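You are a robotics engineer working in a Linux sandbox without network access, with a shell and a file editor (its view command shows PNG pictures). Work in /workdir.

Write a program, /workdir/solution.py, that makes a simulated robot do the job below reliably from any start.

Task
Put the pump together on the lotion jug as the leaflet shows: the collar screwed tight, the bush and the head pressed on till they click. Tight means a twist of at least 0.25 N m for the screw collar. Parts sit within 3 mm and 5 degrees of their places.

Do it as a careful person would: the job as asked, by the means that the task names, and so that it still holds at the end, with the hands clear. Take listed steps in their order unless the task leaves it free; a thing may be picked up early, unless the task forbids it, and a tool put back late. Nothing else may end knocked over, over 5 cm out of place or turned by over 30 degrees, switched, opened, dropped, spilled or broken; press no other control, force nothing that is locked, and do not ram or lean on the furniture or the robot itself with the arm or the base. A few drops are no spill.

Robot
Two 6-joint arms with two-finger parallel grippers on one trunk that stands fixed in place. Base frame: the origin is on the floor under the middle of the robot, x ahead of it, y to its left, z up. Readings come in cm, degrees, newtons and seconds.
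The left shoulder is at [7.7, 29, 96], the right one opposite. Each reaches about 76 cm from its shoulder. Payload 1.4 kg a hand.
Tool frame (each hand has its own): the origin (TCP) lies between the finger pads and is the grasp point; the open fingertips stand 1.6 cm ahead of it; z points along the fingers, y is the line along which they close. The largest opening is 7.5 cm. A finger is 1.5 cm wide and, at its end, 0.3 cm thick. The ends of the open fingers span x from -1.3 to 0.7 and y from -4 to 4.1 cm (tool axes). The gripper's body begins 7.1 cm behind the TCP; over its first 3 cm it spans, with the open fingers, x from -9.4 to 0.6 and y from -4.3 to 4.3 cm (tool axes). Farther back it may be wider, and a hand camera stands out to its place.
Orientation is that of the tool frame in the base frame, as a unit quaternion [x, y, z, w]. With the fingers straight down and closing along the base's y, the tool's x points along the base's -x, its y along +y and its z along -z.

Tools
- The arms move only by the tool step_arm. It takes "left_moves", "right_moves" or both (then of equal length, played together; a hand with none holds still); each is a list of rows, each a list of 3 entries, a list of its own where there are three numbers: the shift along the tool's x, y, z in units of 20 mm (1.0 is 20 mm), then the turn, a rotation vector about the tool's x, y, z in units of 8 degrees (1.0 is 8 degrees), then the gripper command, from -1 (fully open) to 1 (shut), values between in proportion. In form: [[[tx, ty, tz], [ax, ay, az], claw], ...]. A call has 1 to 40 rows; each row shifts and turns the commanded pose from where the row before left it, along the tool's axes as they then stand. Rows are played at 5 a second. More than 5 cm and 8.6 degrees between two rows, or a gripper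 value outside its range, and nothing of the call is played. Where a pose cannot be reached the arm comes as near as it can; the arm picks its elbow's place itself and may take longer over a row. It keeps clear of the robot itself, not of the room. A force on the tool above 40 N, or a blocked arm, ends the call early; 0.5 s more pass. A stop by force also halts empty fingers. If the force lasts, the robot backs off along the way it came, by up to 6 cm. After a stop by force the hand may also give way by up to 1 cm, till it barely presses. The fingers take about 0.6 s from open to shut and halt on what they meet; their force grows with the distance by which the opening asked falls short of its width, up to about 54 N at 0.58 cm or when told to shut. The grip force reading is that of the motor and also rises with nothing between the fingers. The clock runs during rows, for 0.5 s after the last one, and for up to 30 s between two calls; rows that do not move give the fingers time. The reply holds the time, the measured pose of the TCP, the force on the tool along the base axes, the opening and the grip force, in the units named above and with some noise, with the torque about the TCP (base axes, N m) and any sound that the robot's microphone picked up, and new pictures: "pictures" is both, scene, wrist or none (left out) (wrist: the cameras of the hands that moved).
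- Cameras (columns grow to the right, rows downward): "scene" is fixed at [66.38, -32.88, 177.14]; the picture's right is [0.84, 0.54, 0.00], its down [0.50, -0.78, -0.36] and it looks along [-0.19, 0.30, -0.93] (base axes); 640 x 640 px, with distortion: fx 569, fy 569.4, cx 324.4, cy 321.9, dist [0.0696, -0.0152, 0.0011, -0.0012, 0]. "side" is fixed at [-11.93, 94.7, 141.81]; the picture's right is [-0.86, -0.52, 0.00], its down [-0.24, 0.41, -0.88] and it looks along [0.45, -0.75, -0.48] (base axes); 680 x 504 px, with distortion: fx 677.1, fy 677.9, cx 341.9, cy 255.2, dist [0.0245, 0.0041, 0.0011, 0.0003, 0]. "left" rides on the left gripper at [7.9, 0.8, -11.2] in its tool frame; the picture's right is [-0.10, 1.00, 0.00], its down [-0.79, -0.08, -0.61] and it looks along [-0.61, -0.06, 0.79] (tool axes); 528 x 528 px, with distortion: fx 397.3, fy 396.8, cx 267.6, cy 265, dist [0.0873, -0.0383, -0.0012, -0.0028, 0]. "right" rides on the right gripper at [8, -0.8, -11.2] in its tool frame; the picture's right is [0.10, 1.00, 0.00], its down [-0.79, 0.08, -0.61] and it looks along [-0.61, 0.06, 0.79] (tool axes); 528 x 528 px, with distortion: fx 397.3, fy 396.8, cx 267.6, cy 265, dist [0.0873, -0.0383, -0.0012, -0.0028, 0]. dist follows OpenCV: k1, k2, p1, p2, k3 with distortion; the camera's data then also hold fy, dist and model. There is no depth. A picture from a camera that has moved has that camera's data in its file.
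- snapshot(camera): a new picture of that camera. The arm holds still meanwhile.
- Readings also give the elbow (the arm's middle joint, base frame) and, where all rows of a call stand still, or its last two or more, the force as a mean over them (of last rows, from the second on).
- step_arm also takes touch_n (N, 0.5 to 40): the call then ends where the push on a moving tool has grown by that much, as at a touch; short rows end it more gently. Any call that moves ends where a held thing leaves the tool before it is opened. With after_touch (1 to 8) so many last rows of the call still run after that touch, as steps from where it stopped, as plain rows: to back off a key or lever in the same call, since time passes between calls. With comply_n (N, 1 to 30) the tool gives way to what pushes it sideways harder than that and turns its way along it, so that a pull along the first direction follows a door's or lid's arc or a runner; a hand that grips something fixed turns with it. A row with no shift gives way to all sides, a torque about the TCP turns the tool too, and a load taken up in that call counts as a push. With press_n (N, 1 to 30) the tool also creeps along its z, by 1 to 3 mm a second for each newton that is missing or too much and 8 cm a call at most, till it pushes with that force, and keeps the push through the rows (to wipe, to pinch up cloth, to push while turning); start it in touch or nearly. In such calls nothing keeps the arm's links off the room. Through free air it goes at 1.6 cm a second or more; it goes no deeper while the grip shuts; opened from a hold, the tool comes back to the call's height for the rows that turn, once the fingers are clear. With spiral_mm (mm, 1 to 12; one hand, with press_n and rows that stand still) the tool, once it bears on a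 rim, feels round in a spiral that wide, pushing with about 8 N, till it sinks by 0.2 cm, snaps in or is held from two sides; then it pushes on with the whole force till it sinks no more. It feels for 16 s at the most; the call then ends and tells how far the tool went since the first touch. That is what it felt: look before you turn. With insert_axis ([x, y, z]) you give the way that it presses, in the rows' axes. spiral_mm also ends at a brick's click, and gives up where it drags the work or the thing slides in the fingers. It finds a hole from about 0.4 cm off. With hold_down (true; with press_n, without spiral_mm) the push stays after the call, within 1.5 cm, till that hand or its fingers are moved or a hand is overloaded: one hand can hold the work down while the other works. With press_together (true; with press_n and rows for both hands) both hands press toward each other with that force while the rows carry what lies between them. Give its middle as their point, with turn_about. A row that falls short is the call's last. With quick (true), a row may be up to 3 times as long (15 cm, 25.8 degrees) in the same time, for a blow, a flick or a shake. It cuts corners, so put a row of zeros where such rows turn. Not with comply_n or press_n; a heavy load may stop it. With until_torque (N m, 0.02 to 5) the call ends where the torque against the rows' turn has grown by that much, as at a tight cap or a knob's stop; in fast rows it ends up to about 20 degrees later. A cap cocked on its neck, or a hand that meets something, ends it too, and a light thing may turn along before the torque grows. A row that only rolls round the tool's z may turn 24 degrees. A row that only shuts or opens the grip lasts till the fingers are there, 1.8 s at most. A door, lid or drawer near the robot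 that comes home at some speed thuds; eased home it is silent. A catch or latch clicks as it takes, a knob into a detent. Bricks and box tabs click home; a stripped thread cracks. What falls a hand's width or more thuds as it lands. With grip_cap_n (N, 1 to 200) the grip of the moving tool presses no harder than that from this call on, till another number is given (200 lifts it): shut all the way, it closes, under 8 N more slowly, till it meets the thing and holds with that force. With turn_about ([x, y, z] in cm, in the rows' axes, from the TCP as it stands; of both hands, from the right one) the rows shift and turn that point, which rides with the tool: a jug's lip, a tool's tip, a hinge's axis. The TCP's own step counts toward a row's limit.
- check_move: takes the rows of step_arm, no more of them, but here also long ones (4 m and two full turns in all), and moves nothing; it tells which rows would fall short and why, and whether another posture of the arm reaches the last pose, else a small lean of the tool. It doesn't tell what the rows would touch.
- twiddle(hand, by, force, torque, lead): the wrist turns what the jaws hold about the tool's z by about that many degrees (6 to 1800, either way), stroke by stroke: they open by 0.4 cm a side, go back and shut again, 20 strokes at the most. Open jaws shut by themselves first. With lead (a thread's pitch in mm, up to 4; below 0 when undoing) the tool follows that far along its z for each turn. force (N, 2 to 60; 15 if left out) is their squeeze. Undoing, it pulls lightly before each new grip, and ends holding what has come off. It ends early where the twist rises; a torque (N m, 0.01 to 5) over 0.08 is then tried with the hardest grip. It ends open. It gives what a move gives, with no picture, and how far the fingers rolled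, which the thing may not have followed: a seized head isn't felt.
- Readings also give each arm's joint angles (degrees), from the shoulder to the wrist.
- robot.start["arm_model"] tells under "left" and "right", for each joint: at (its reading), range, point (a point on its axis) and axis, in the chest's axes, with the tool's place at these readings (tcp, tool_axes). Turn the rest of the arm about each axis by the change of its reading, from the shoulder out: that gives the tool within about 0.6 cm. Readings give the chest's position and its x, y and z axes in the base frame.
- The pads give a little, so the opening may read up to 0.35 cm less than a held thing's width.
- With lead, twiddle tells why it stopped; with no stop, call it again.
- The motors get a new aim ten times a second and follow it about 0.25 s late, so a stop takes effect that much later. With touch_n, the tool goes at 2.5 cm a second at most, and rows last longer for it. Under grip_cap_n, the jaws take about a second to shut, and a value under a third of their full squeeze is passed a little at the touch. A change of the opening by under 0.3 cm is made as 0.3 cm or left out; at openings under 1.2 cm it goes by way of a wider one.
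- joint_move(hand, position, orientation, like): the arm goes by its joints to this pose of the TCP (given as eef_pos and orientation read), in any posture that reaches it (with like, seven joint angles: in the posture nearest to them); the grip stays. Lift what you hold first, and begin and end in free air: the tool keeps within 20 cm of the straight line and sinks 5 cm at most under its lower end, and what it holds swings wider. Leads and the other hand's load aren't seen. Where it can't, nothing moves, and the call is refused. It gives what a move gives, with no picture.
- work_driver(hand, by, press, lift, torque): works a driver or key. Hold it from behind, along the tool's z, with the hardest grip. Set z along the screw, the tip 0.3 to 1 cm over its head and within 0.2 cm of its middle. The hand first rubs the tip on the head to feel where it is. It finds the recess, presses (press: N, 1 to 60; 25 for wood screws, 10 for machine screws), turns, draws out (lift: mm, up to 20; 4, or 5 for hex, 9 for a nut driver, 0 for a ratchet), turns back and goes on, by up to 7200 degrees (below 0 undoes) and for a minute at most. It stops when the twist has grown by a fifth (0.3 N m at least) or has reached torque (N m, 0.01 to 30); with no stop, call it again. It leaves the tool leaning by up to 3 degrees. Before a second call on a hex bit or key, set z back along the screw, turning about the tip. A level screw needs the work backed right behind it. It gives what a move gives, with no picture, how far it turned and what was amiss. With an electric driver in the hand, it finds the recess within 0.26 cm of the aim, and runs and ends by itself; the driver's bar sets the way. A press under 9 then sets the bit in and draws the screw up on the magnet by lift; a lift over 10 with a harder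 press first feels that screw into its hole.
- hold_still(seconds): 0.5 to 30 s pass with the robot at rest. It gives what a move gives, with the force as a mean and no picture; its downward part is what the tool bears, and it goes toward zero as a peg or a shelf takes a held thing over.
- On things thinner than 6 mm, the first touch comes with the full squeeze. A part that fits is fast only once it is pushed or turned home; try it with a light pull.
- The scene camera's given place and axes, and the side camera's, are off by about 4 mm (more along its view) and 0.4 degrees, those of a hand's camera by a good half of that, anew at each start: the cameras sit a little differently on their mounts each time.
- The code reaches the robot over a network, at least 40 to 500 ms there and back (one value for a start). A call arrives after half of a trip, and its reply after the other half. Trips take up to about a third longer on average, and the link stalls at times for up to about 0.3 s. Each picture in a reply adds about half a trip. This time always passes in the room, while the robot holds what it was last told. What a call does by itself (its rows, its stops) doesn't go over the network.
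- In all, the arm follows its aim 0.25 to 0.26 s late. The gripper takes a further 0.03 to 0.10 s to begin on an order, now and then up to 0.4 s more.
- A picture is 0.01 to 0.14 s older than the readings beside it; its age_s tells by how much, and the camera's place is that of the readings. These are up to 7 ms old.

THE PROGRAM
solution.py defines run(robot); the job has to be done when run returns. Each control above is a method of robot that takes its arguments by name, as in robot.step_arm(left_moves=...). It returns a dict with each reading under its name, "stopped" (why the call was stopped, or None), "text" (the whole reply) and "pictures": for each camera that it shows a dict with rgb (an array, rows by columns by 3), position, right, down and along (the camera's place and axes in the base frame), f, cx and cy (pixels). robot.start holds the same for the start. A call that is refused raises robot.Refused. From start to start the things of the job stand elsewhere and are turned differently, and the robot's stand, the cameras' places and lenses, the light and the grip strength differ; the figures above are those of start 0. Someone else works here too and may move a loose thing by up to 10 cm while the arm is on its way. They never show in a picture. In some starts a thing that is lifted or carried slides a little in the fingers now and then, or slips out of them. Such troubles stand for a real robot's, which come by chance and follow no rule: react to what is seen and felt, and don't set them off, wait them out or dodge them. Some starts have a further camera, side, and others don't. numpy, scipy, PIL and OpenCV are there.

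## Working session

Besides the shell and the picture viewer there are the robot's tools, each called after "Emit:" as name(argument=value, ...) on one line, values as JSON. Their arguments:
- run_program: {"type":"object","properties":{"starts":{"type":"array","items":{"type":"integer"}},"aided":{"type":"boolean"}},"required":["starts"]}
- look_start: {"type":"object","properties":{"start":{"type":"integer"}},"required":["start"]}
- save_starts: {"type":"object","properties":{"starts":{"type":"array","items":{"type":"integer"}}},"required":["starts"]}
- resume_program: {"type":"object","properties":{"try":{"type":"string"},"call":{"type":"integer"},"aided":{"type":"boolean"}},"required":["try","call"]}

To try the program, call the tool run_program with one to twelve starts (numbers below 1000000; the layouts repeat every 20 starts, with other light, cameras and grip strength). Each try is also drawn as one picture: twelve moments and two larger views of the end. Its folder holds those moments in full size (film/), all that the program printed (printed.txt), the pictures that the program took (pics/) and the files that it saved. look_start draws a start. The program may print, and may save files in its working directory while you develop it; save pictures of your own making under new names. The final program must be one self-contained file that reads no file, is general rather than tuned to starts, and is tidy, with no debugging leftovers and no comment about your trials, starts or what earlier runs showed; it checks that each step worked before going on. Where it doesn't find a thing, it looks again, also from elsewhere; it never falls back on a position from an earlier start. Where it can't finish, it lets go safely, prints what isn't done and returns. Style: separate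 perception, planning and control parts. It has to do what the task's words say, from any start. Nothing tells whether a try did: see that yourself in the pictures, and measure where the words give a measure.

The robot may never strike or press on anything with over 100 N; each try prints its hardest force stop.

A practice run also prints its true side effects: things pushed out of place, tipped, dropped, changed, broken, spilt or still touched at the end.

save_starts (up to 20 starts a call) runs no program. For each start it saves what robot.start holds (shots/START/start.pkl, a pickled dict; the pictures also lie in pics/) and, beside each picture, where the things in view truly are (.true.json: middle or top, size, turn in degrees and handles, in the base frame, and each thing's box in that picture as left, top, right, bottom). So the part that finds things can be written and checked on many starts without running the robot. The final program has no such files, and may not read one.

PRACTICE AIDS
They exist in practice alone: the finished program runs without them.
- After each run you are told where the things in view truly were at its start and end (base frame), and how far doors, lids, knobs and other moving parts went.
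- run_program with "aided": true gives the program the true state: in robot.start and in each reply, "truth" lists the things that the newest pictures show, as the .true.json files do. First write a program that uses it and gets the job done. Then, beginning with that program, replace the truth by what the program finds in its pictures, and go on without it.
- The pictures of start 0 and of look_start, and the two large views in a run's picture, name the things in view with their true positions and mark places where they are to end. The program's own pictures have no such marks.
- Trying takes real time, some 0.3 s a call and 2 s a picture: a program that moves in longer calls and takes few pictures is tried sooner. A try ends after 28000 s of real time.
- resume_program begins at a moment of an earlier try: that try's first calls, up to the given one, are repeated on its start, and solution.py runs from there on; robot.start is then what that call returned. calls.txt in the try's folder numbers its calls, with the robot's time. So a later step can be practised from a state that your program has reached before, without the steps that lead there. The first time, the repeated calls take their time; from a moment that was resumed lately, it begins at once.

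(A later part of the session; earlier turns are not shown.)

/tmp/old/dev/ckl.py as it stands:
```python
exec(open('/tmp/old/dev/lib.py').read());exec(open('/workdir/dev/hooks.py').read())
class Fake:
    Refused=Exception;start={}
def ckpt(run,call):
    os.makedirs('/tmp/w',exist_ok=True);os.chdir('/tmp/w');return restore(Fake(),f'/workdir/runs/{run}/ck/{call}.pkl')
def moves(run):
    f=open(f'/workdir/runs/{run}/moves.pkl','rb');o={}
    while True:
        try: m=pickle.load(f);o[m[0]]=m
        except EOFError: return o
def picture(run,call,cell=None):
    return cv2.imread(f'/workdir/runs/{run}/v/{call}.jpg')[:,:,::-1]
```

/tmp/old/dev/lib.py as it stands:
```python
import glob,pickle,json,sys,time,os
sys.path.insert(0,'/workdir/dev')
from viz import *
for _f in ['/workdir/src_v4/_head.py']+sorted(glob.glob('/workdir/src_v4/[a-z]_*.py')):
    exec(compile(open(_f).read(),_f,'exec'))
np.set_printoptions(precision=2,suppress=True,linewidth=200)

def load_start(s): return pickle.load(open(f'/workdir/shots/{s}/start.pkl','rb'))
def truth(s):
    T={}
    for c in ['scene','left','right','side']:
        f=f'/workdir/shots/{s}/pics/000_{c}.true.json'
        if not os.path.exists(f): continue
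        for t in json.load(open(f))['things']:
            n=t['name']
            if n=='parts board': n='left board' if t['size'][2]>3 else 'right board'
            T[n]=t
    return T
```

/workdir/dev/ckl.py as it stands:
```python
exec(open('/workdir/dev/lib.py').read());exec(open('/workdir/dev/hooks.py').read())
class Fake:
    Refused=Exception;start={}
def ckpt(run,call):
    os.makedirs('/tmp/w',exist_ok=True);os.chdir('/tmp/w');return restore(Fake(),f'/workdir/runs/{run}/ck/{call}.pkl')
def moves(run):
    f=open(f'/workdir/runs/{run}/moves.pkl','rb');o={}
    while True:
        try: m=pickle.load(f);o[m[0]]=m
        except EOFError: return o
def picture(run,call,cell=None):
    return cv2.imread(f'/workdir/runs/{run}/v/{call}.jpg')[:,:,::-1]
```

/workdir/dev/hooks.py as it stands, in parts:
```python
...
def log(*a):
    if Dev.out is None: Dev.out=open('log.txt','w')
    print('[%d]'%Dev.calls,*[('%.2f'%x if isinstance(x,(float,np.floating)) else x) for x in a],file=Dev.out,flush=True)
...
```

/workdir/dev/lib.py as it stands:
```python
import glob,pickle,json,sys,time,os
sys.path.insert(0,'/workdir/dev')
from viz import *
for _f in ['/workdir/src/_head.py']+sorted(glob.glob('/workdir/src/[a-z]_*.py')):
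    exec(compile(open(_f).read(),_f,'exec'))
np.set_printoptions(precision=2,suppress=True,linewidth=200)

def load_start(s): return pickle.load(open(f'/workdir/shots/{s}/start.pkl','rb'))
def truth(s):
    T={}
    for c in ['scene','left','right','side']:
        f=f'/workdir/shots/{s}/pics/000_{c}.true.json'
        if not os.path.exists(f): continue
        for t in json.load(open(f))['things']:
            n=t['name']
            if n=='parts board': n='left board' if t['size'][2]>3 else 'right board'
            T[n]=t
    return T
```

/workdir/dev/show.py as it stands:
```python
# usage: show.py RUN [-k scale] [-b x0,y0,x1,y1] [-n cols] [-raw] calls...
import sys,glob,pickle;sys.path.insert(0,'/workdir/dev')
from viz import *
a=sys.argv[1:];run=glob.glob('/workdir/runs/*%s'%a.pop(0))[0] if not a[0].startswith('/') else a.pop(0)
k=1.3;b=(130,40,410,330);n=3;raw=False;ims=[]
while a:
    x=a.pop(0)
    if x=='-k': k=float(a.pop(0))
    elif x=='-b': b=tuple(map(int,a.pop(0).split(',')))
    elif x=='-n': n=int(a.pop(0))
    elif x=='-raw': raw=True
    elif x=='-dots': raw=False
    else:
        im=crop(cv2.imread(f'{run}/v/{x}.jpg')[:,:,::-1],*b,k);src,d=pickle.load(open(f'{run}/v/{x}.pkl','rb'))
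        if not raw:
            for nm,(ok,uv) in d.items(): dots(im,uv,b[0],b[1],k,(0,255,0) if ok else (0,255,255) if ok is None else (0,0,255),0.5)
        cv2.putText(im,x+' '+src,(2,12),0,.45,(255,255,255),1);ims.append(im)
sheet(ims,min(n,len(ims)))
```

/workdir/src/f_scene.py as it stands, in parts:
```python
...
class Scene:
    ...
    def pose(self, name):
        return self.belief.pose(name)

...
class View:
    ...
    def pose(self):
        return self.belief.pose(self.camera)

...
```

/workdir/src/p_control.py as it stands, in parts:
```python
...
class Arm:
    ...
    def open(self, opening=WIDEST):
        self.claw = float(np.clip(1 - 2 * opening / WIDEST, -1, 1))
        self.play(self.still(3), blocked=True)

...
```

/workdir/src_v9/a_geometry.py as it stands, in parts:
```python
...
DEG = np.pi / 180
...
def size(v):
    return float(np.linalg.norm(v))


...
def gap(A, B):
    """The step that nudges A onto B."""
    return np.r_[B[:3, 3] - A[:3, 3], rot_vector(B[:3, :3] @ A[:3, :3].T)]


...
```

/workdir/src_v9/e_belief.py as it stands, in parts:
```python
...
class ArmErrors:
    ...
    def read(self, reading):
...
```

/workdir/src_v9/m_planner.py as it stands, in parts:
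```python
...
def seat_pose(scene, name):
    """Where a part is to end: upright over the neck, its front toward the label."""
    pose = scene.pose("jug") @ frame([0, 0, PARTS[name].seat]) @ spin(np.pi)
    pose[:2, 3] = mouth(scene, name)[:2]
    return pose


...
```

View /workdir/pics/v.png

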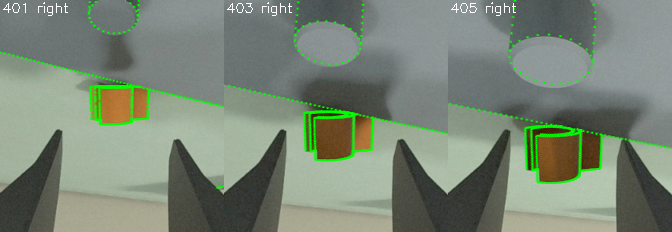

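Emit:
run_program(starts=[431,451,471,491,420,421,423,424,425,426,427,429])

```text
start 431: the program ran to its end; ended at 1168 s after 538 calls; force stops 0; side effects: none; picture: runs/050_start431/film.png
truly, at the start (base frame, cm): neck gasket middle [47.3, 19.1, 75.7], turned -85.0 degrees; pump barrel middle [64.9, 14.9, 76.4], turned -143.0 degrees; steel ball middle [53.7, 12.7, 74.7], turned 162.0 degrees; pump spring middle [37.5, 32.3, 75.2], turned -74.0 degrees; pump piston middle [43.7, 32.2, 78.3], turned 109.0 degrees; blue ball middle [62.8, -39.5, 75.4], turned 171.0 degrees; lock clip middle [66.5, -34.4, 75.3], turned -7.0 degrees; guide bush middle [41.8, -17.9, 75.3], turned -86.0 degrees; screw collar middle [38.5, -39.6, 75.7], turned -4.0 degrees; pump head middle [53.1, -37.2, 76.2], turned 19.0 degrees; lotion jug middle [52.5, -3.0, 80.9], turned -90.0 degrees; jug holder middle [52.5, -3.0, 75.5], turned -90.0 degrees; parts board middle [52.5, -32.0, 75.0], turned -90.0 degrees; parts board middle [53.7, 26.6, 76.1], turned -85.0 degrees
truly, at the end (base frame, cm): neck gasket middle [52.5, -3.0, 86.7], turned -34.0 degrees; pump barrel middle [52.5, -3.0, 82.1], turned 22.0 degrees; pump spring middle [52.6, -3.0, 83.4], turned 61.0 degrees; pump piston middle [52.6, -3.0, 89.1], turned 99.0 degrees; blue ball middle [52.6, -3.0, 91.8], turned -148.0 degrees; lock clip middle [53.3, -3.0, 90.2], turned -92.0 degrees; guide bush middle [52.5, -3.0, 88.3], turned -141.0 degrees; screw collar middle [52.5, -3.0, 86.3], turned 156.0 degrees; pump head middle [50.7, -3.0, 92.6], turned -89.0 degrees; parts board middle [51.0, -32.1, 75.0], turned -90.0 degrees; parts board middle [53.7, 26.6, 76.1], turned -85.0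 degrees
clip: the clip does not lie as it seemed to
clip: the clip does not lie as it seemed to

start 451: the program ran to its end; ended at 1129 s after 505 calls; force stops 0; side effects: none; picture: runs/050_start451/film.png
truly, at the start (base frame, cm): neck gasket middle [47.3, 19.1, 75.7], turned -85.0 degrees; pump barrel middle [64.9, 14.9, 76.4], turned -143.0 degrees; steel ball middle [53.7, 12.7, 74.7], turned 162.0 degrees; pump spring middle [37.5, 32.3, 75.2], turned -74.0 degrees; pump piston middle [43.7, 32.2, 78.3], turned 109.0 degrees; blue ball middle [62.8, -39.5, 75.4], turned 171.0 degrees; lock clip middle [66.5, -34.4, 75.3], turned -7.0 degrees; guide bush middle [41.8, -17.9, 75.3], turned -86.0 degrees; screw collar middle [38.5, -39.6, 75.7], turned -4.0 degrees; pump head middle [53.1, -37.2, 76.2], turned 19.0 degrees; lotion jug middle [52.5, -3.0, 80.9], turned -90.0 degrees; jug holder middle [52.5, -3.0, 75.5], turned -90.0 degrees; parts board middle [52.5, -32.0, 75.0], turned -90.0 degrees; parts board middle [53.7, 26.6, 76.1], turned -85.0 degrees
truly, at the end (base frame, cm): neck gasket middle [52.5, -2.9, 86.7], turned -21.0 degrees; pump barrel middle [52.5, -2.9, 82.1], turned 23.0 degrees; pump spring middle [52.5, -2.9, 83.4], turned -3.0 degrees; pump piston middle [52.5, -2.9, 89.1], turned 97.0 degrees; blue ball middle [52.5, -2.9, 91.8], turned -140.0 degrees; lock clip middle [53.3, -2.9, 90.2], turned -94.0 degrees; guide bush middle [52.5, -2.9, 88.3], turned -140.0 degrees; screw collar middle [52.5, -3.0, 86.3], turned 140.0 degrees; pump head middle [50.7, -2.8, 92.6], turned -93.0 degrees; parts board middle [52.5, -32.0, 75.0], turned -90.0 degrees; parts board middle [53.7, 26.6, 76.1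], turned -85.0 degrees
clip: the clip does not lie as it seemed to

start 471: the program ran to its end; ended at 1195 s after 573 calls; force stops 0; side effects: none; picture: runs/050_start471/film.png
truly, at the start (base frame, cm): neck gasket middle [47.3, 19.1, 75.7], turned -85.0 degrees; pump barrel middle [64.9, 14.9, 76.4], turned -143.0 degrees; steel ball middle [53.7, 12.7, 74.7], turned 162.0 degrees; pump spring middle [37.5, 32.3, 75.2], turned -74.0 degrees; pump piston middle [43.7, 32.2, 78.3], turned 109.0 degrees; blue ball middle [62.8, -39.5, 75.4], turned 171.0 degrees; lock clip middle [66.5, -34.4, 75.3], turned -7.0 degrees; guide bush middle [41.8, -17.9, 75.3], turned -86.0 degrees; screw collar middle [38.5, -39.6, 75.7], turned -4.0 degrees; pump head middle [53.1, -37.2, 76.2], turned 19.0 degrees; parts board middle [52.5, -32.0, 75.0], turned -90.0 degrees; parts board middle [53.7, 26.6, 76.1], turned -85.0 degrees
truly, at the end (base frame, cm): neck gasket middle [52.5, -3.0, 86.7], turned -41.0 degrees; pump barrel middle [52.5, -3.0, 82.1], turned 18.0 degrees; steel ball middle [52.5, -3.0, 81.2], turned 172.0 degrees; pump spring middle [52.5, -2.9, 83.4], turned -2.0 degrees; pump piston middle [52.5, -3.0, 89.1], turned 86.0 degrees; blue ball middle [52.5, -3.0, 91.8], turned -169.0 degrees; lock clip middle [53.3, -3.1, 90.2], turned -94.0 degrees; guide bush middle [52.5, -3.0, 88.3], turned -139.0 degrees; screw collar middle [52.5, -3.0, 86.3], turned 156.0 degrees; pump head middle [50.6, -2.9, 92.6], turned -93.0 degrees; parts board middle [52.5, -32.0, 75.0], turned -90.0 degrees; parts board middle [53.8, 26.7, 76.1], turned -85.0 degrees
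steel ball: the fingers did not shut on the steel ball
clip: the clip does not lie as it seemed to
clip: the clip does not lie as it seemed to
clip: the clip does not lie as it seemed to
clip: the clip does not sit right

start 491: the program ran to its end; ended at 1262 s after 577 calls; force stops 0; side effects: none; picture: runs/050_start491/film.png
truly, at the start (base frame, cm): neck gasket middle [47.3, 19.1, 75.7], turned -85.0 degrees; pump barrel middle [64.9, 14.9, 76.4], turned -143.0 degrees; steel ball middle [53.7, 12.7, 74.7], turned 162.0 degrees; pump spring middle [37.5, 32.3, 75.2], turned -74.0 degrees; pump piston middle [43.7, 32.2, 78.3], turned 109.0 degrees; blue ball middle [62.8, -39.5, 75.4], turned 171.0 degrees; lock clip middle [66.5, -34.4, 75.3], turned -7.0 degrees; guide bush middle [41.8, -17.9, 75.3], turned -86.0 degrees; screw collar middle [38.5, -39.6, 75.7], turned -4.0 degrees; pump head middle [53.1, -37.2, 76.2], turned 19.0 degrees; lotion jug middle [52.5, -3.0, 80.9], turned -90.0 degrees; jug holder middle [52.5, -3.0, 75.5], turned -90.0 degrees; parts board middle [53.7, 26.6, 76.1], turned -85.0 degrees; parts board middle [52.5, -32.0, 75.0], turned -90.0 degrees
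truly, at the end (base frame, cm): pump barrel middle [52.5, -3.0, 82.1], turned -8.0 degrees; pump piston middle [52.6, -3.0, 89.1], turned 94.0 degrees; lock clip middle [53.3, -3.1, 90.2], turned -92.0 degrees; guide bush middle [52.5, -3.0, 88.3], turned -135.0 degrees; screw collar middle [52.5, -3.0, 86.3], turned 156.0 degrees; pump head middle [50.7, -2.9, 92.6], turned -93.0 degrees; parts board middle [52.5, -32.0, 75.0], turned -90.0 degrees; parts board middle [53.7, 26.6, 76.1], turned -85.0 degrees
bush: the bush does not lie as it seemed to
clip: the clip cannot be made out
clip: the clip does not lie as it seemed to

start 420: the program ran to its end; ended at 1116 s after 560 calls; force stops 0; side effects: none; picture: runs/050_start420/film.png
truly, at the start (base frame, cm): neck gasket middle [40.5, 14.1, 75.7], turned -87.0 degrees; pump barrel middle [53.3, 12.4, 76.5], turned 94.0 degrees; steel ball middle [49.6, 34.1, 75.5], turned -85.0 degrees; pump spring middle [34.6, 32.7, 77.0], turned -92.0 degrees; pump piston middle [44.9, 29.1, 78.3], turned 63.0 degrees; blue ball middle [36.7, -37.3, 75.4], turned -35.0 degrees; lock clip middle [62.8, -36.5, 75.0], turned 19.0 degrees; guide bush middle [47.0, -24.0, 75.7], turned 98.0 degrees; screw collar middle [53.6, -18.5, 75.9], turned 55.0 degrees; pump head middle [43.3, -40.0, 76.2], turned -123.0 degrees; lotion jug middle [47.5, -3.0, 80.9], turned -90.0 degrees; parts board middle [47.0, 21.5, 76.1], turned -87.0 degrees; jug holder middle [47.5, -3.0, 75.5], turned -90.0 degrees; parts board middle [45.4, -29.6, 75.0], turned -83.0 degrees
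truly, at the end (base frame, cm): neck gasket middle [47.5, -3.0, 86.7], turned -41.0 degrees; pump barrel middle [47.5, -3.0, 82.1], turned 87.0 degrees; steel ball middle [47.5, -3.0, 81.2], turned -166.0 degrees; pump spring middle [47.5, -3.0, 83.4], turned -168.0 degrees; pump piston middle [47.6, -3.0, 89.1], turned 17.0 degrees; blue ball middle [47.5, -3.0, 91.8], turned 23.0 degrees; lock clip middle [48.3, -3.0, 90.2], turned -93.0 degrees; guide bush middle [47.5, -3.0, 88.3], turned 114.0 degrees; screw collar middle [47.5, -3.0, 86.3], turned -114.0 degrees; pump head middle [45.7, -2.9, 92.6], turned -93.0 degrees; parts board middle [45.4, -29.6, 75.0], turned -83.0 degrees; parts board middle [47.0, 21.5, 76.1], turned -87.0 degrees
spring: the spring does not line up
clip: the clip does not lie as it seemed to

start 421: the program ran to its end; ended at 1282 s after 533 calls; force stops 0; side effects: none; picture: runs/050_start421/film.png
truly, at the start (base frame, cm): neck gasket middle [45.5, 12.4, 75.7], turned -81.0 degrees; pump barrel middle [38.0, 27.2, 76.5], turned 72.0 degrees; steel ball middle [51.3, 31.7, 75.5], turned -58.0 degrees; pump spring middle [58.5, 29.9, 77.0], turned 47.0 degrees; pump piston middle [51.4, 8.1, 78.3], turned 15.0 degrees; blue ball middle [56.3, -46.8, 75.4], turned -99.0 degrees; lock clip middle [55.4, -37.9, 75.8], turned 166.0 degrees; guide bush middle [56.7, -30.4, 75.7], turned 63.0 degrees; screw collar middle [62.0, -24.9, 75.8], turned -103.0 degrees; pump head middle [45.5, -39.9, 76.2], turned 84.0 degrees; parts board middle [57.1, -37.4, 75.0], turned -104.0 degrees; parts board middle [51.3, 20.4, 76.1], turned -81.0 degrees
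truly, at the end (base frame, cm): neck gasket middle [52.5, -8.0, 86.7], turned -36.0 degrees; pump barrel middle [52.6, -8.0, 82.1], turned 17.0 degrees; steel ball middle [52.6, -8.0, 81.2], turned -45.0 degrees; pump spring middle [52.6, -8.0, 83.4], turned -2.0 degrees; pump piston middle [52.6, -8.0, 89.1], turned 1.0 degrees; lock clip middle [53.3, -8.0, 90.2], turned -93.0 degrees; guide bush middle [52.6, -8.0, 88.3], turned 76.0 degrees; screw collar middle [52.5, -8.0, 86.3], turned 54.0 degrees; pump head middle [50.8, -7.9, 92.6], turned -93.0 degrees; parts board middle [57.1, -37.4, 75.0], turned -104.0 degrees; parts board middle [51.3, 20.4, 76.1], turned -81.0 degrees
barrel: the barrel met something on its way down

start 423: the program ran to its end; ended at 1106 s after 494 calls; force stops 0; side effects: none; picture: runs/050_start423/film.png
truly, at the start (base frame, cm): neck gasket middle [38.2, 20.4, 75.7], turned -91.0 degrees; pump barrel middle [69.6, 33.0, 75.7], turned 173.0 degrees; steel ball middle [57.3, 38.2, 75.5], turned -23.0 degrees; pump spring middle [34.1, 31.2, 77.0], turned -97.0 degrees; pump piston middle [49.0, 37.6, 78.3], turned 34.0 degrees; blue ball middle [53.8, -35.6, 75.4], turned -73.0 degrees; lock clip middle [39.3, -39.7, 75.8], turned -52.0 degrees; guide bush middle [52.7, -18.2, 74.9], turned 100.0 degrees; screw collar middle [42.9, -26.7, 75.9], turned 25.0 degrees; pump head middle [50.1, -43.2, 76.2], turned -46.0 degrees; parts board middle [45.3, 27.3, 76.1], turned -91.0 degrees; parts board middle [46.1, -34.3, 75.0], turned -88.0 degrees; lotion jug middle [47.5, -3.0, 80.9], turned -90.0 degrees; jug holder middle [47.5, -3.0, 75.5], turned -90.0 degrees
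truly, at the end (base frame, cm): neck gasket middle [47.5, -3.0, 86.7], turned -52.0 degrees; pump barrel middle [47.5, -3.0, 82.1], turned 77.0 degrees; steel ball middle [47.5, -3.0, 81.2], turned -54.0 degrees; pump spring middle [47.5, -2.9, 83.4], turned 161.0 degrees; pump piston middle [47.5, -3.0, 89.1], turned -25.0 degrees; blue ball middle [47.5, -3.0, 91.8], turned -20.0 degrees; lock clip middle [48.2, -3.0, 90.2], turned -93.0 degrees; guide bush middle [47.5, -3.0, 88.3], turned 91.0 degrees; screw collar middle [47.5, -3.0, 86.3], turned -129.0 degrees; pump head middle [45.7, -2.9, 92.6], turned -92.0 degrees; parts board middle [46.1, -34.3, 75.0], turned -88.0 degrees; parts board middle [45.3, 27.3, 76.1], turned -91.0 degrees
steel ball: the steel ball does not lie as it seemed to
steel ball: the steel ball does not lie as it seemed to
spring: the spring cannot be made out

start 424: the program ran to its end; ended at 1044 s after 493 calls; force stops 0; side effects: none; picture: runs/050_start424/film.png
truly, at the start (base frame, cm): neck gasket middle [39.4, 22.2, 75.7], turned -101.0 degrees; pump barrel middle [60.7, 30.1, 76.4], turned -57.0 degrees; steel ball middle [34.6, 25.7, 75.5], turned 74.0 degrees; pump spring middle [40.6, 27.6, 77.0], turned -95.0 degrees; pump piston middle [46.0, 25.6, 78.3], turned 149.0 degrees; blue ball middle [39.8, -36.9, 75.4], turned -20.0 degrees; lock clip middle [48.3, -31.2, 75.8], turned -72.0 degrees; guide bush middle [54.6, -18.5, 75.7], turned 126.0 degrees; screw collar middle [61.5, -17.9, 75.6], turned 179.0 degrees; pump head middle [58.1, -34.6, 76.2], turned 42.0 degrees; parts board middle [48.7, -31.1, 75.0], turned -87.0 degrees; parts board middle [47.5, 27.8, 76.1], turned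 -101.0 degrees
truly, at the end (base frame, cm): neck gasket middle [47.5, 2.0, 86.7], turned -40.0 degrees; pump barrel middle [47.4, 2.0, 82.1], turned -22.0 degrees; steel ball middle [47.4, 2.0, 81.2], turned 44.0 degrees; pump spring middle [47.4, 2.1, 83.4], turned -116.0 degrees; pump piston middle [47.5, 2.1, 89.1], turned 127.0 degrees; blue ball middle [47.4, 2.0, 91.8], turned 24.0 degrees; lock clip middle [48.2, 2.1, 90.2], turned -92.0 degrees; guide bush middle [47.4, 2.0, 88.3], turned 169.0 degrees; screw collar middle [47.5, 2.0, 86.3], turned -2.0 degrees; pump head middle [45.6, 2.1, 92.6], turned -92.0 degrees; parts board middle [48.7, -31.1, 75.0], turned -87.0 degrees; parts board middle [47.6, 27.7, 76.1], turned -100.0 degrees
bush: a pose is out of reach

start 425: the program ran to its end; ended at 1020 s after 490 calls; force stops 0; side effects: none; picture: runs/050_start425/film.png
truly, at the start (base frame, cm): neck gasket middle [34.0, 29.9, 75.7], turned -96.0 degrees; pump barrel middle [57.2, 43.8, 75.8], turned 76.0 degrees; steel ball middle [37.2, 40.6, 75.5], turned 71.0 degrees; pump spring middle [50.5, 19.8, 75.2], turned 173.0 degrees; pump piston middle [39.6, 33.7, 78.3], turned -108.0 degrees; blue ball middle [37.9, -17.2, 75.4], turned -177.0 degrees; lock clip middle [45.3, -21.7, 75.8], turned 95.0 degrees; guide bush middle [28.6, -20.5, 75.5], turned 81.0 degrees; screw collar middle [55.5, -34.2, 75.7], turned 176.0 degrees; pump head middle [55.6, -22.5, 75.4], turned -87.0 degrees; lotion jug middle [42.5, 7.0, 80.9], turned -90.0 degrees; jug holder middle [42.5, 7.0, 75.5], turned -90.0 degrees; parts board middle [43.0, -22.2, 75.0], turned -92.0 degrees; parts board middle [41.7, 36.1, 76.1],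 turned -96.0 degrees
truly, at the end (base frame, cm): neck gasket middle [42.5, 7.1, 86.7], turned 137.0 degrees; pump barrel middle [42.5, 7.0, 82.1], turned -58.0 degrees; steel ball middle [42.5, 7.0, 81.2], turned 45.0 degrees; pump spring middle [42.5, 7.0, 83.4], turned 69.0 degrees; pump piston middle [42.5, 7.1, 89.1], turned -152.0 degrees; blue ball middle [42.5, 7.1, 91.8], turned -156.0 degrees; lock clip middle [43.3, 7.1, 90.2], turned -92.0 degrees; guide bush middle [42.5, 7.0, 88.3], turned -17.0 degrees; screw collar middle [42.5, 7.0, 86.3], turned 55.0 degrees; pump head middle [40.7, 7.2, 92.6], turned -93.0 degrees; parts board middle [41.7, 36.0, 76.1], turned -96.0 degrees; parts board middle [43.0, -22.2, 75.0], turned -92.0 degrees

start 426: the program ran to its end; ended at 1064 s after 514 calls; force stops 0; side effects: none; picture: runs/050_start426/film.png
truly, at the start (base frame, cm): neck gasket middle [36.0, 24.0, 75.7], turned -97.0 degrees; pump barrel middle [44.1, 28.6, 76.5], turned 105.0 degrees; steel ball middle [54.5, 27.8, 75.5], turned 71.0 degrees; pump spring middle [36.0, 29.4, 77.0], turned -79.0 degrees; pump piston middle [52.3, 18.9, 78.3], turned -106.0 degrees; blue ball middle [37.2, -40.5, 75.4], turned -159.0 degrees; lock clip middle [46.2, -31.6, 75.8], turned 147.0 degrees; guide bush middle [40.6, -20.0, 75.3], turned 119.0 degrees; screw collar middle [50.0, -19.8, 75.8], turned -69.0 degrees; pump head middle [54.7, -28.1, 76.2], turned -88.0 degrees; parts board middle [48.3, -33.3, 75.0], turned -86.0 degrees; parts board middle [43.8, 30.1, 76.1], turned -97.0 degrees
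truly, at the end (base frame, cm): neck gasket middle [42.5, -3.0, 86.7], turned -48.0 degrees; pump barrel middle [42.5, -2.9, 82.1], turned 27.0 degrees; steel ball middle [42.5, -2.9, 81.2], turned -70.0 degrees; pump spring middle [42.5, -2.9, 83.4], turned -115.0 degrees; pump piston middle [42.5, -2.9, 89.1], turned -134.0 degrees; blue ball middle [42.5, -2.9, 91.8], turned -93.0 degrees; lock clip middle [43.3, -3.0, 90.2], turned -93.0 degrees; guide bush middle [42.5, -2.9, 88.3], turned 82.0 degrees; screw collar middle [42.5, -3.0, 86.3], turned 36.0 degrees; pump head middle [40.7, -2.8, 92.6], turned -93.0 degrees; parts board middle [43.8, 30.1, 76.1], turned -97.0 degrees; parts board middle [48.3, -33.3, 75.0], turned -86.0 degrees
bush: the bush does not lie as it seemed to
clip: the clip met something on its way down

start 427: the program ran to its end; ended at 1091 s after 500 calls; force stops 0; side effects: none; picture: runs/050_start427/film.png
truly, at the start (base frame, cm): neck gasket middle [38.1, 21.9, 75.7], turned -94.0 degrees; pump barrel middle [57.8, 16.9, 76.4], turned -80.0 degrees; steel ball middle [42.3, 18.5, 75.5], turned 163.0 degrees; pump spring middle [54.3, 25.8, 77.0], turned -1.0 degrees; pump piston middle [41.1, 34.5, 78.3], turned 139.0 degrees; blue ball middle [58.4, -30.0, 74.6], turned -58.0 degrees; lock clip middle [33.7, -40.1, 75.8], turned -40.0 degrees; guide bush middle [37.2, -19.7, 75.7], turned -23.0 degrees; screw collar middle [46.7, -18.4, 75.8], turned 28.0 degrees; pump head middle [53.9, -40.7, 76.2], turned -171.0 degrees; parts board middle [42.5, -32.0, 75.0], turned -90.0 degrees; parts board middle [45.5, 28.4, 76.1], turned -94.0 degrees
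truly, at the end (base frame, cm): neck gasket middle [42.5, -2.9, 86.7], turned -38.0 degrees; pump barrel middle [42.5, -3.0, 82.1], turned -24.0 degrees; steel ball middle [42.5, -3.0, 81.2], turned -86.0 degrees; pump spring middle [42.5, -2.9, 83.4], turned -24.0 degrees; pump piston middle [42.5, -3.0, 89.1], turned 155.0 degrees; blue ball middle [42.5, -3.0, 91.8], turned -28.0 degrees; lock clip middle [43.3, -3.0, 90.2], turned -92.0 degrees; guide bush middle [42.5, -3.0, 88.3], turned -5.0 degrees; screw collar middle [42.5, -3.0, 86.3], turned 159.0 degrees; pump head middle [40.7, -2.9, 92.6], turned -93.0 degrees; parts board middle [42.5, -32.0, 75.0], turned -90.0 degrees; parts board middle [45.5, 28.4, 76.1], turned -94.0 degrees
steel ball: the steel ball does not lie as it seemed to
piston: stopped in row 10 (left hand): the held thing left the tool; the commanded pose is now the measured one

start 429: the program ran to its end; ended at 1389 s after 575 calls; force stops 0; side effects: none; picture: runs/050_start429/film.png
truly, at the start (base frame, cm): neck gasket middle [38.5, 21.2, 75.7], turned -88.0 degrees; pump barrel middle [47.4, 25.2, 76.5], turned 97.0 degrees; steel ball middle [58.1, 14.9, 74.7], turned -51.0 degrees; pump spring middle [57.3, 22.4, 77.0], turned -113.0 degrees; pump piston middle [55.7, 32.3, 78.3], turned 180.0 degrees; blue ball middle [43.3, -38.1, 75.4], turned -124.0 degrees; lock clip middle [49.8, -32.3, 75.8], turned 170.0 degrees; guide bush middle [60.8, -20.3, 75.7], turned -108.0 degrees; screw collar middle [42.7, -23.1, 75.9], turned 149.0 degrees; pump head middle [50.1, -39.4, 76.2], turned -113.0 degrees; parts board middle [47.2, -29.0, 75.0], turned -96.0 degrees; parts board middle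 [45.3, 28.4, 76.1], turned -88.0 degrees
truly, at the end (base frame, cm): neck gasket middle [47.5, -3.0, 86.7], turned -53.0 degrees; pump barrel middle [47.5, -3.1, 82.1], turned 67.0 degrees; steel ball middle [47.5, -3.1, 81.2], turned -11.0 degrees; pump spring middle [47.4, -3.1, 83.4], turned -180.0 degrees; pump piston middle [47.5, -3.0, 89.1], turned 135.0 degrees; blue ball middle [47.6, -3.0, 91.8], turned -73.0 degrees; lock clip middle [48.3, -3.0, 90.2], turned -93.0 degrees; guide bush middle [47.5, -3.1, 88.3], turned -90.0 degrees; screw collar middle [47.5, -3.0, 86.3], turned -21.0 degrees; pump head middle [45.7, -3.0, 92.6], turned -92.0 degrees; parts board middle [45.3, 28.4, 76.1], turned -88.0 degrees; parts board middle [47.2, -29.0, 75.0], turned -96.0 degrees
spring: the spring cannot be made out
collar: the collar does not lie as it seemed to
clip: the clip does not sit right
clip: the clip does not sit right
clip: the clip does not sit right
```

```bash
cd /workdir; grep -h END runs/050*/log.txt | cut -c1-80; for r in 431 429; do echo == $r; sed -n '/CHECKPOINT blue ball/,$p' runs/050_start$r/log.txt | grep -v '  look\|CHECKPOINT\|grasp error'| cut -c1-150; done
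```

```text
[560] END DONE real 1186 cpu 130 sim 1116.30
[533] END DONE real 1280 cpu 125 sim 1282.20
[494] END DONE real 1140 cpu 112 sim 1106.00
[493] END DONE real 1143 cpu 108 sim 1043.50
[490] END DONE real 1101 cpu 120 sim 1020.20
[514] END DONE real 1108 cpu 110 sim 1063.60
[500] END DONE real 1118 cpu 119 sim 1090.90
[575] END DONE real 1332 cpu 130 sim 1388.90
[538] END DONE real 1243 cpu 148 sim 1168.10
[505] END DONE real 1219 cpu 139 sim 1128.60
[573] END DONE real 1278 cpu 160 sim 1194.80
[577] END DONE real 1295 cpu 166 sim 1262.20
== 431
[415] clip OnTable r 8.6 15/40>-32/40 h0.0 w3.6
[419]   found clip [ 67.11 -35.6   75.57] tilt 30 support 0.87
[423] SETBACK clip the clip does not lie as it seemed to
[426] clip OnTable r 7.9 30/50>-37/50 h0.0 w3.4
[429]   found clip [ 66.43 -36.09  74.99] tilt 0 support 0.82
[429] SETBACK clip the clip does not lie as it seemed to
[431] clip OnTable r 9.5 42/50>35/50 h0.0 w2.6
[440] opening 2.50 2.56
[442] clip OnTable r 3.9 ->-46/50 h0.0 w2.6
[450] clip OnJug r 1.4 15/39>13/40 h0.1 w2.6
[459] opening 2.50 2.56
[461] clip OnJug r 0.2 ->14/39 h0.1 w2.6
[469] miss [ 0.01 -0.02  0.  ] turn 0.17 height 0.01
[470] down 0 [-0.04  0.09  0.  ] 1.64 probe 1.80 lean 0.35
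[472] down at 0.02 for 0.15
[476]   on jug clip True ['0.87/162 0.86/162', '0.82/211 0.80/250']
[476] rests clip height 0.02 miss [ 0.01 -0.06  0.  ] turn 0.59
[476] head OnTable r 2.8 79/0>-22/0 h0.0 w3.8
[485] opening 3.65 3.76
[487] head OnTable r 2.6 ->-23/0 h0.0 w3.8
[495] head OnJug r 0.7 23/41>13/40 h0.0 w3.8
[503] opening 3.65 3.76
[505] head OnJug r 0.3 ->13/40 h0.0 w3.8
[513] miss [ 0.23 -0.06  0.  ] turn 0.52 height -0.22
[517] miss [0.11 0.05 0.  ] turn 0.31 height -0.12
[521] miss [ 0.08 -0.04  0.  ] turn 0.35 height -0.08
[522] down 0 [-0.13  0.05  0.  ] 0.68 probe 0.45 lean 0.55
[523] down at 0.98 for 0.45
[527] SOUND snap
[533]   on jug head True ['0.80/269', '0.79/289']
[538] END DONE real 1243 cpu 148 sim 1168.10
== 429
[412] clip OnJug r 1.2 -71/30>28/30 h0.1 w2.6
[421] opening 2.49 2.56
[423] clip OnJug r 0.1 ->29/30 h0.1 w2.6
[431] miss [-0.02  0.13  0.  ] turn 0.28 height -0.12
[435] miss [0.02 0.1  0.  ] turn 0.21 height -0.18
[436] down 0 [ 0.06 -0.1   0.  ] 1.79 probe 1.80 lean 0.70
[438] down at 0.09 for 0.15
[442]   on jug clip True ['0.71/140 0.73/153', '0.68/245 0.67/261']
[442] rests clip height 0.02 miss [0.07 0.02 0.  ] turn 4.12
[442] SETBACK clip the clip does not sit right
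[444] clip OnJug r 0.8 18/30>13/30 h0.1 w2.6
[453] opening 2.49 2.56
[455] clip OnJug r 0.1 ->13/31 h0.1 w2.6
[463] miss [0.04 0.02 0.  ] turn 1.16 height -0.05
[464] down 0 [-0.04  0.07  0.  ] 1.82 probe 1.80 lean 0.84
[466] down at 0.18 for 0.15
[470]   on jug clip True ['0.70/154 0.68/155', '0.82/194 0.82/214']
[470] rests clip height -0.03 miss [-0.    0.05  0.  ] turn 2.72
[470] SETBACK clip the clip does not sit right
[472] clip OnJug r 0.8 15/29>13/30 h0.1 w2.6
[482] opening 2.49 2.56
[484] clip OnJug r 0.1 ->12/30 h0.1 w2.6
[492] miss [ 0.04 -0.01  0.  ] turn 0.09 height 0.04
[493] down 0 [ 0.04 -0.02  0.  ] 1.61 probe 1.80 lean 0.74
[495] down at -0.02 for 0.15
[499]   on jug clip True ['0.70/140', '0.79/247']
[499] rests clip height -0.03 miss [-0.02  0.04  0.  ] turn 2.69
[499] SETBACK clip the clip does not sit right
[501] clip OnJug r 0.8 26/29>28/30 h0.1 w2.6
[510] opening 2.49 2.56
[512] clip OnJug r 0.1 ->29/30 h0.1 w2.6
[520] miss [-0.03  0.11  0.  ] turn 0.07 height -0.25
[524] miss [0.05 0.15 0.  ] turn 0.36 height -0.03
[528] miss [-0.02  0.06  0.  ] turn 0.09 height -0.19
[529] down 0 [-0.02 -0.02  0.  ] 1.95 probe 1.80 lean 0.76
[531] down at 0.22 for 0.15
[535]   on jug clip True ['0.74/151 0.74/153', '0.89/268 0.89/271']
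[535] rests clip height 0.00 miss [0.   0.06 0.  ] turn 0.42
[535] head OnJug r 0.4 -8/30>14/30 h0.0 w3.8
[545] opening 3.63 3.76
[547] head OnJug r 0.1 ->13/30 h0.0 w3.7
[555] miss [0.1  0.04 0.  ] turn 0.50 height -0.19
[559] miss [ 0.07 -0.03  0.  ] turn 0.30 height -0.04
[560] down 0 [-0.21 -0.08  0.  ] 0.63 probe 0.45 lean 0.34
[561] down at 0.70 for 0.45
[565] SOUND snap
[571]   on jug head True ['0.79/278', '0.77/283']
[575] END DONE real 1332 cpu 130 sim 1388.90
```

```bash
cd /workdir && export OMP_NUM_THREADS=1 && cat > /tmp/t10.py <<'E'
exec(open('/workdir/dev/ckl.py').read())
import re
rows=[]
for p in sorted(glob.glob('/workdir/runs/04[4579]_*')+glob.glob('/workdir/runs/050_*')):
    run=os.path.basename(p);L=open(p+'/log.txt').read();m=re.findall(r'CHECKPOINT head (\d+)',L)
    if not m: continue
    s=ckpt(run,int(m[0])).scene;o=[]
    for n in ('clip','head'):
        g=gap(seat_pose(s,n),s.pose(n));o+=[g[5]/DEG,size(g[3:5])/DEG,g[2]]
    rows.append(o)
    if max(abs(o[0]),abs(o[3]),o[1],o[4])>2.2: print(run,np.round(o,2))
rows=np.array(rows);print(len(rows),'mean',rows.mean(0),'sd',rows.std(0))
E
python /tmp/t10.py; python dev/show.py 050_start431 -n 4 -k 0.6 520 521 523 532 533
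```

```text
045_start340 [-2.63  0.81  0.02 -0.04  0.61 -0.04]
045_start354 [-3.53  0.48 -0.02  0.34  1.64 -0.04]
047_start358 [-2.56  0.78  0.03 -0.95  0.48 -0.02]
050_start431 [-0.61  0.5   0.03  2.89  1.53 -0.02]
57 mean [-0.29  0.52  0.03  0.14  0.78 -0.02] sd [1.05 0.21 0.03 0.6  0.49 0.03]
```

View /workdir/pics/v.png

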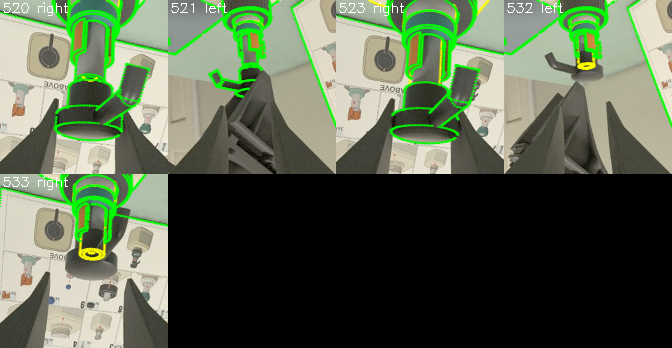

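```bash
cd /workdir && export OMP_NUM_THREADS=1 && (timeout 570 python dev/gaps.py 11 22 clip head > /tmp/g1.txt 2>&1 &) ; timeout 560 python dev/gaps.py 12 14 barrel piston spring collar bush steel_ball blue_ball > /tmp/g2.txt 2>&1; sleep 8; cat /tmp/g1.txt /tmp/g2.txt | cut -c1-220
```

```text
clip 034_start268 at [ 53. -33.] down [-0.5 -0.9  0. ] jug [52. -3.]: OnTable r 15.6 -51/25>101/25 h0.3 w2.6 take 2.8 2s
clip 039_start289 at [ 54. -26.] down [-0.5 -0.9  0. ] jug [47. -3.]: OnTable r 13.7 -16/25>101/25 h0.3 w2.6 take 1.8 2s
clip 039_start290 at [ 39. -39.] down [ 1. -0. -0.] jug [37. -8.]: OnTable r 12.4 -101/30>80/60 h1.0 w2.6 take 0.9 3s
clip 039_start290 at [ 26. -38.] down [ 1. -0. -0.] jug [37. -8.]: OnTable r 16.3 48/30>80/60 h1.0 w2.6 take 4.8 2s
clip 034_start278 at [ 56. -50.] down [-0.5  0.9  0. ] jug [ 53. -13.]: OnTable r 18.7 -72/18>99/18 h0.0 w2.6 take 1.7 2s
clip 034_start271 at [ 60. -35.] down [ 1. -0. -0.] jug [53. -3.]: OnTable r 24.4 43/20>-100/20 h0.3 w2.6 take 5.8 2s
clip 039_start289 at [ 47. -26.] down [-0.5  0.9  0. ] jug [47. -3.]: OnTable r 14.8 117/16>-1/16 h0.0 w2.6 take 2.0 2s
clip costs [ 0.8  0.9  1.   1.2  1.3  1.3  1.4  1.4  2.6  3.1  3.3  3.5  3.9  5.4  8.9 12.4 13.7 14.8 15.6 16.3 18.7 24.4]
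head 034_start268 at [ 72. -31.] down [ 0.2 -0.9 -0.3] jug [52. -3.]: OnTable r 10.9 15/50>44/50 h0.0 w4.2 MAKESHIFT take 0.9 7s
head costs [ 0.4  0.8  0.8  1.   1.1  1.6  2.1  2.2  2.4  2.5  2.5  2.6  2.9  2.9  3.3  4.5  4.8  8.3  8.8  9.5 10.5 10.9]
barrel costs [3.  3.1 3.4 3.4 4.8 4.9 5.7 5.9 5.9 6.3 7.  7.1 7.4 7.8]
piston 039_start292 at [71. 29.] down [ 1.  -0.   0.1] jug [47. -8.]: OnTable l 13.3 -89/30>63/6 h0.0 w1.8 take 8.8 2s
piston costs [ 0.3  0.3  0.3  0.4  0.5  0.5  0.6  0.7  2.2  3.6  3.7  4.   4.6 13.3]
spring 039_start292 at [72. -1.] down [ 1. -0. -0.] jug [47. -8.]: NONE take 0.0 2s
spring 039_start292 at [65.  6.] down [ 1. -0. -0.] jug [47. -8.]: OnTable l 10.6 -30/50>-6/40 h0.0 w4.8 MAKESHIFT take 0.7 28s
spring costs [ 0.6  0.7  0.8  0.9  1.8  2.3  3.3  3.8  4.4  4.5  7.2  9.6 10.6  inf]
collar costs [0.5 0.8 0.9 1.  1.1 1.6 2.5 2.7 2.8 3.1 3.3 3.6 3.7 4.8]
bush 034_start278 at [ 46. -24.] down [0. 0. 1.] jug [ 53. -13.]: OnTable l 10.8 -50/50>74/40 h0.6 w3.2 MAKESHIFT take 2.0 26s
bush costs [ 0.5  0.6  0.9  1.   1.1  2.1  2.2  2.2  3.   3.2  3.6  3.7  3.9 10.8]
steel ball costs [0.7 0.7 1.  1.2 1.3 1.4 1.4 1.6 1.6 1.6 1.7 1.9 2.  2.1]
blue ball costs [1.2 1.2 1.2 1.2 1.3 1.4 1.4 1.5 1.5 1.5 1.5 1.6 2.  2.3]
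```

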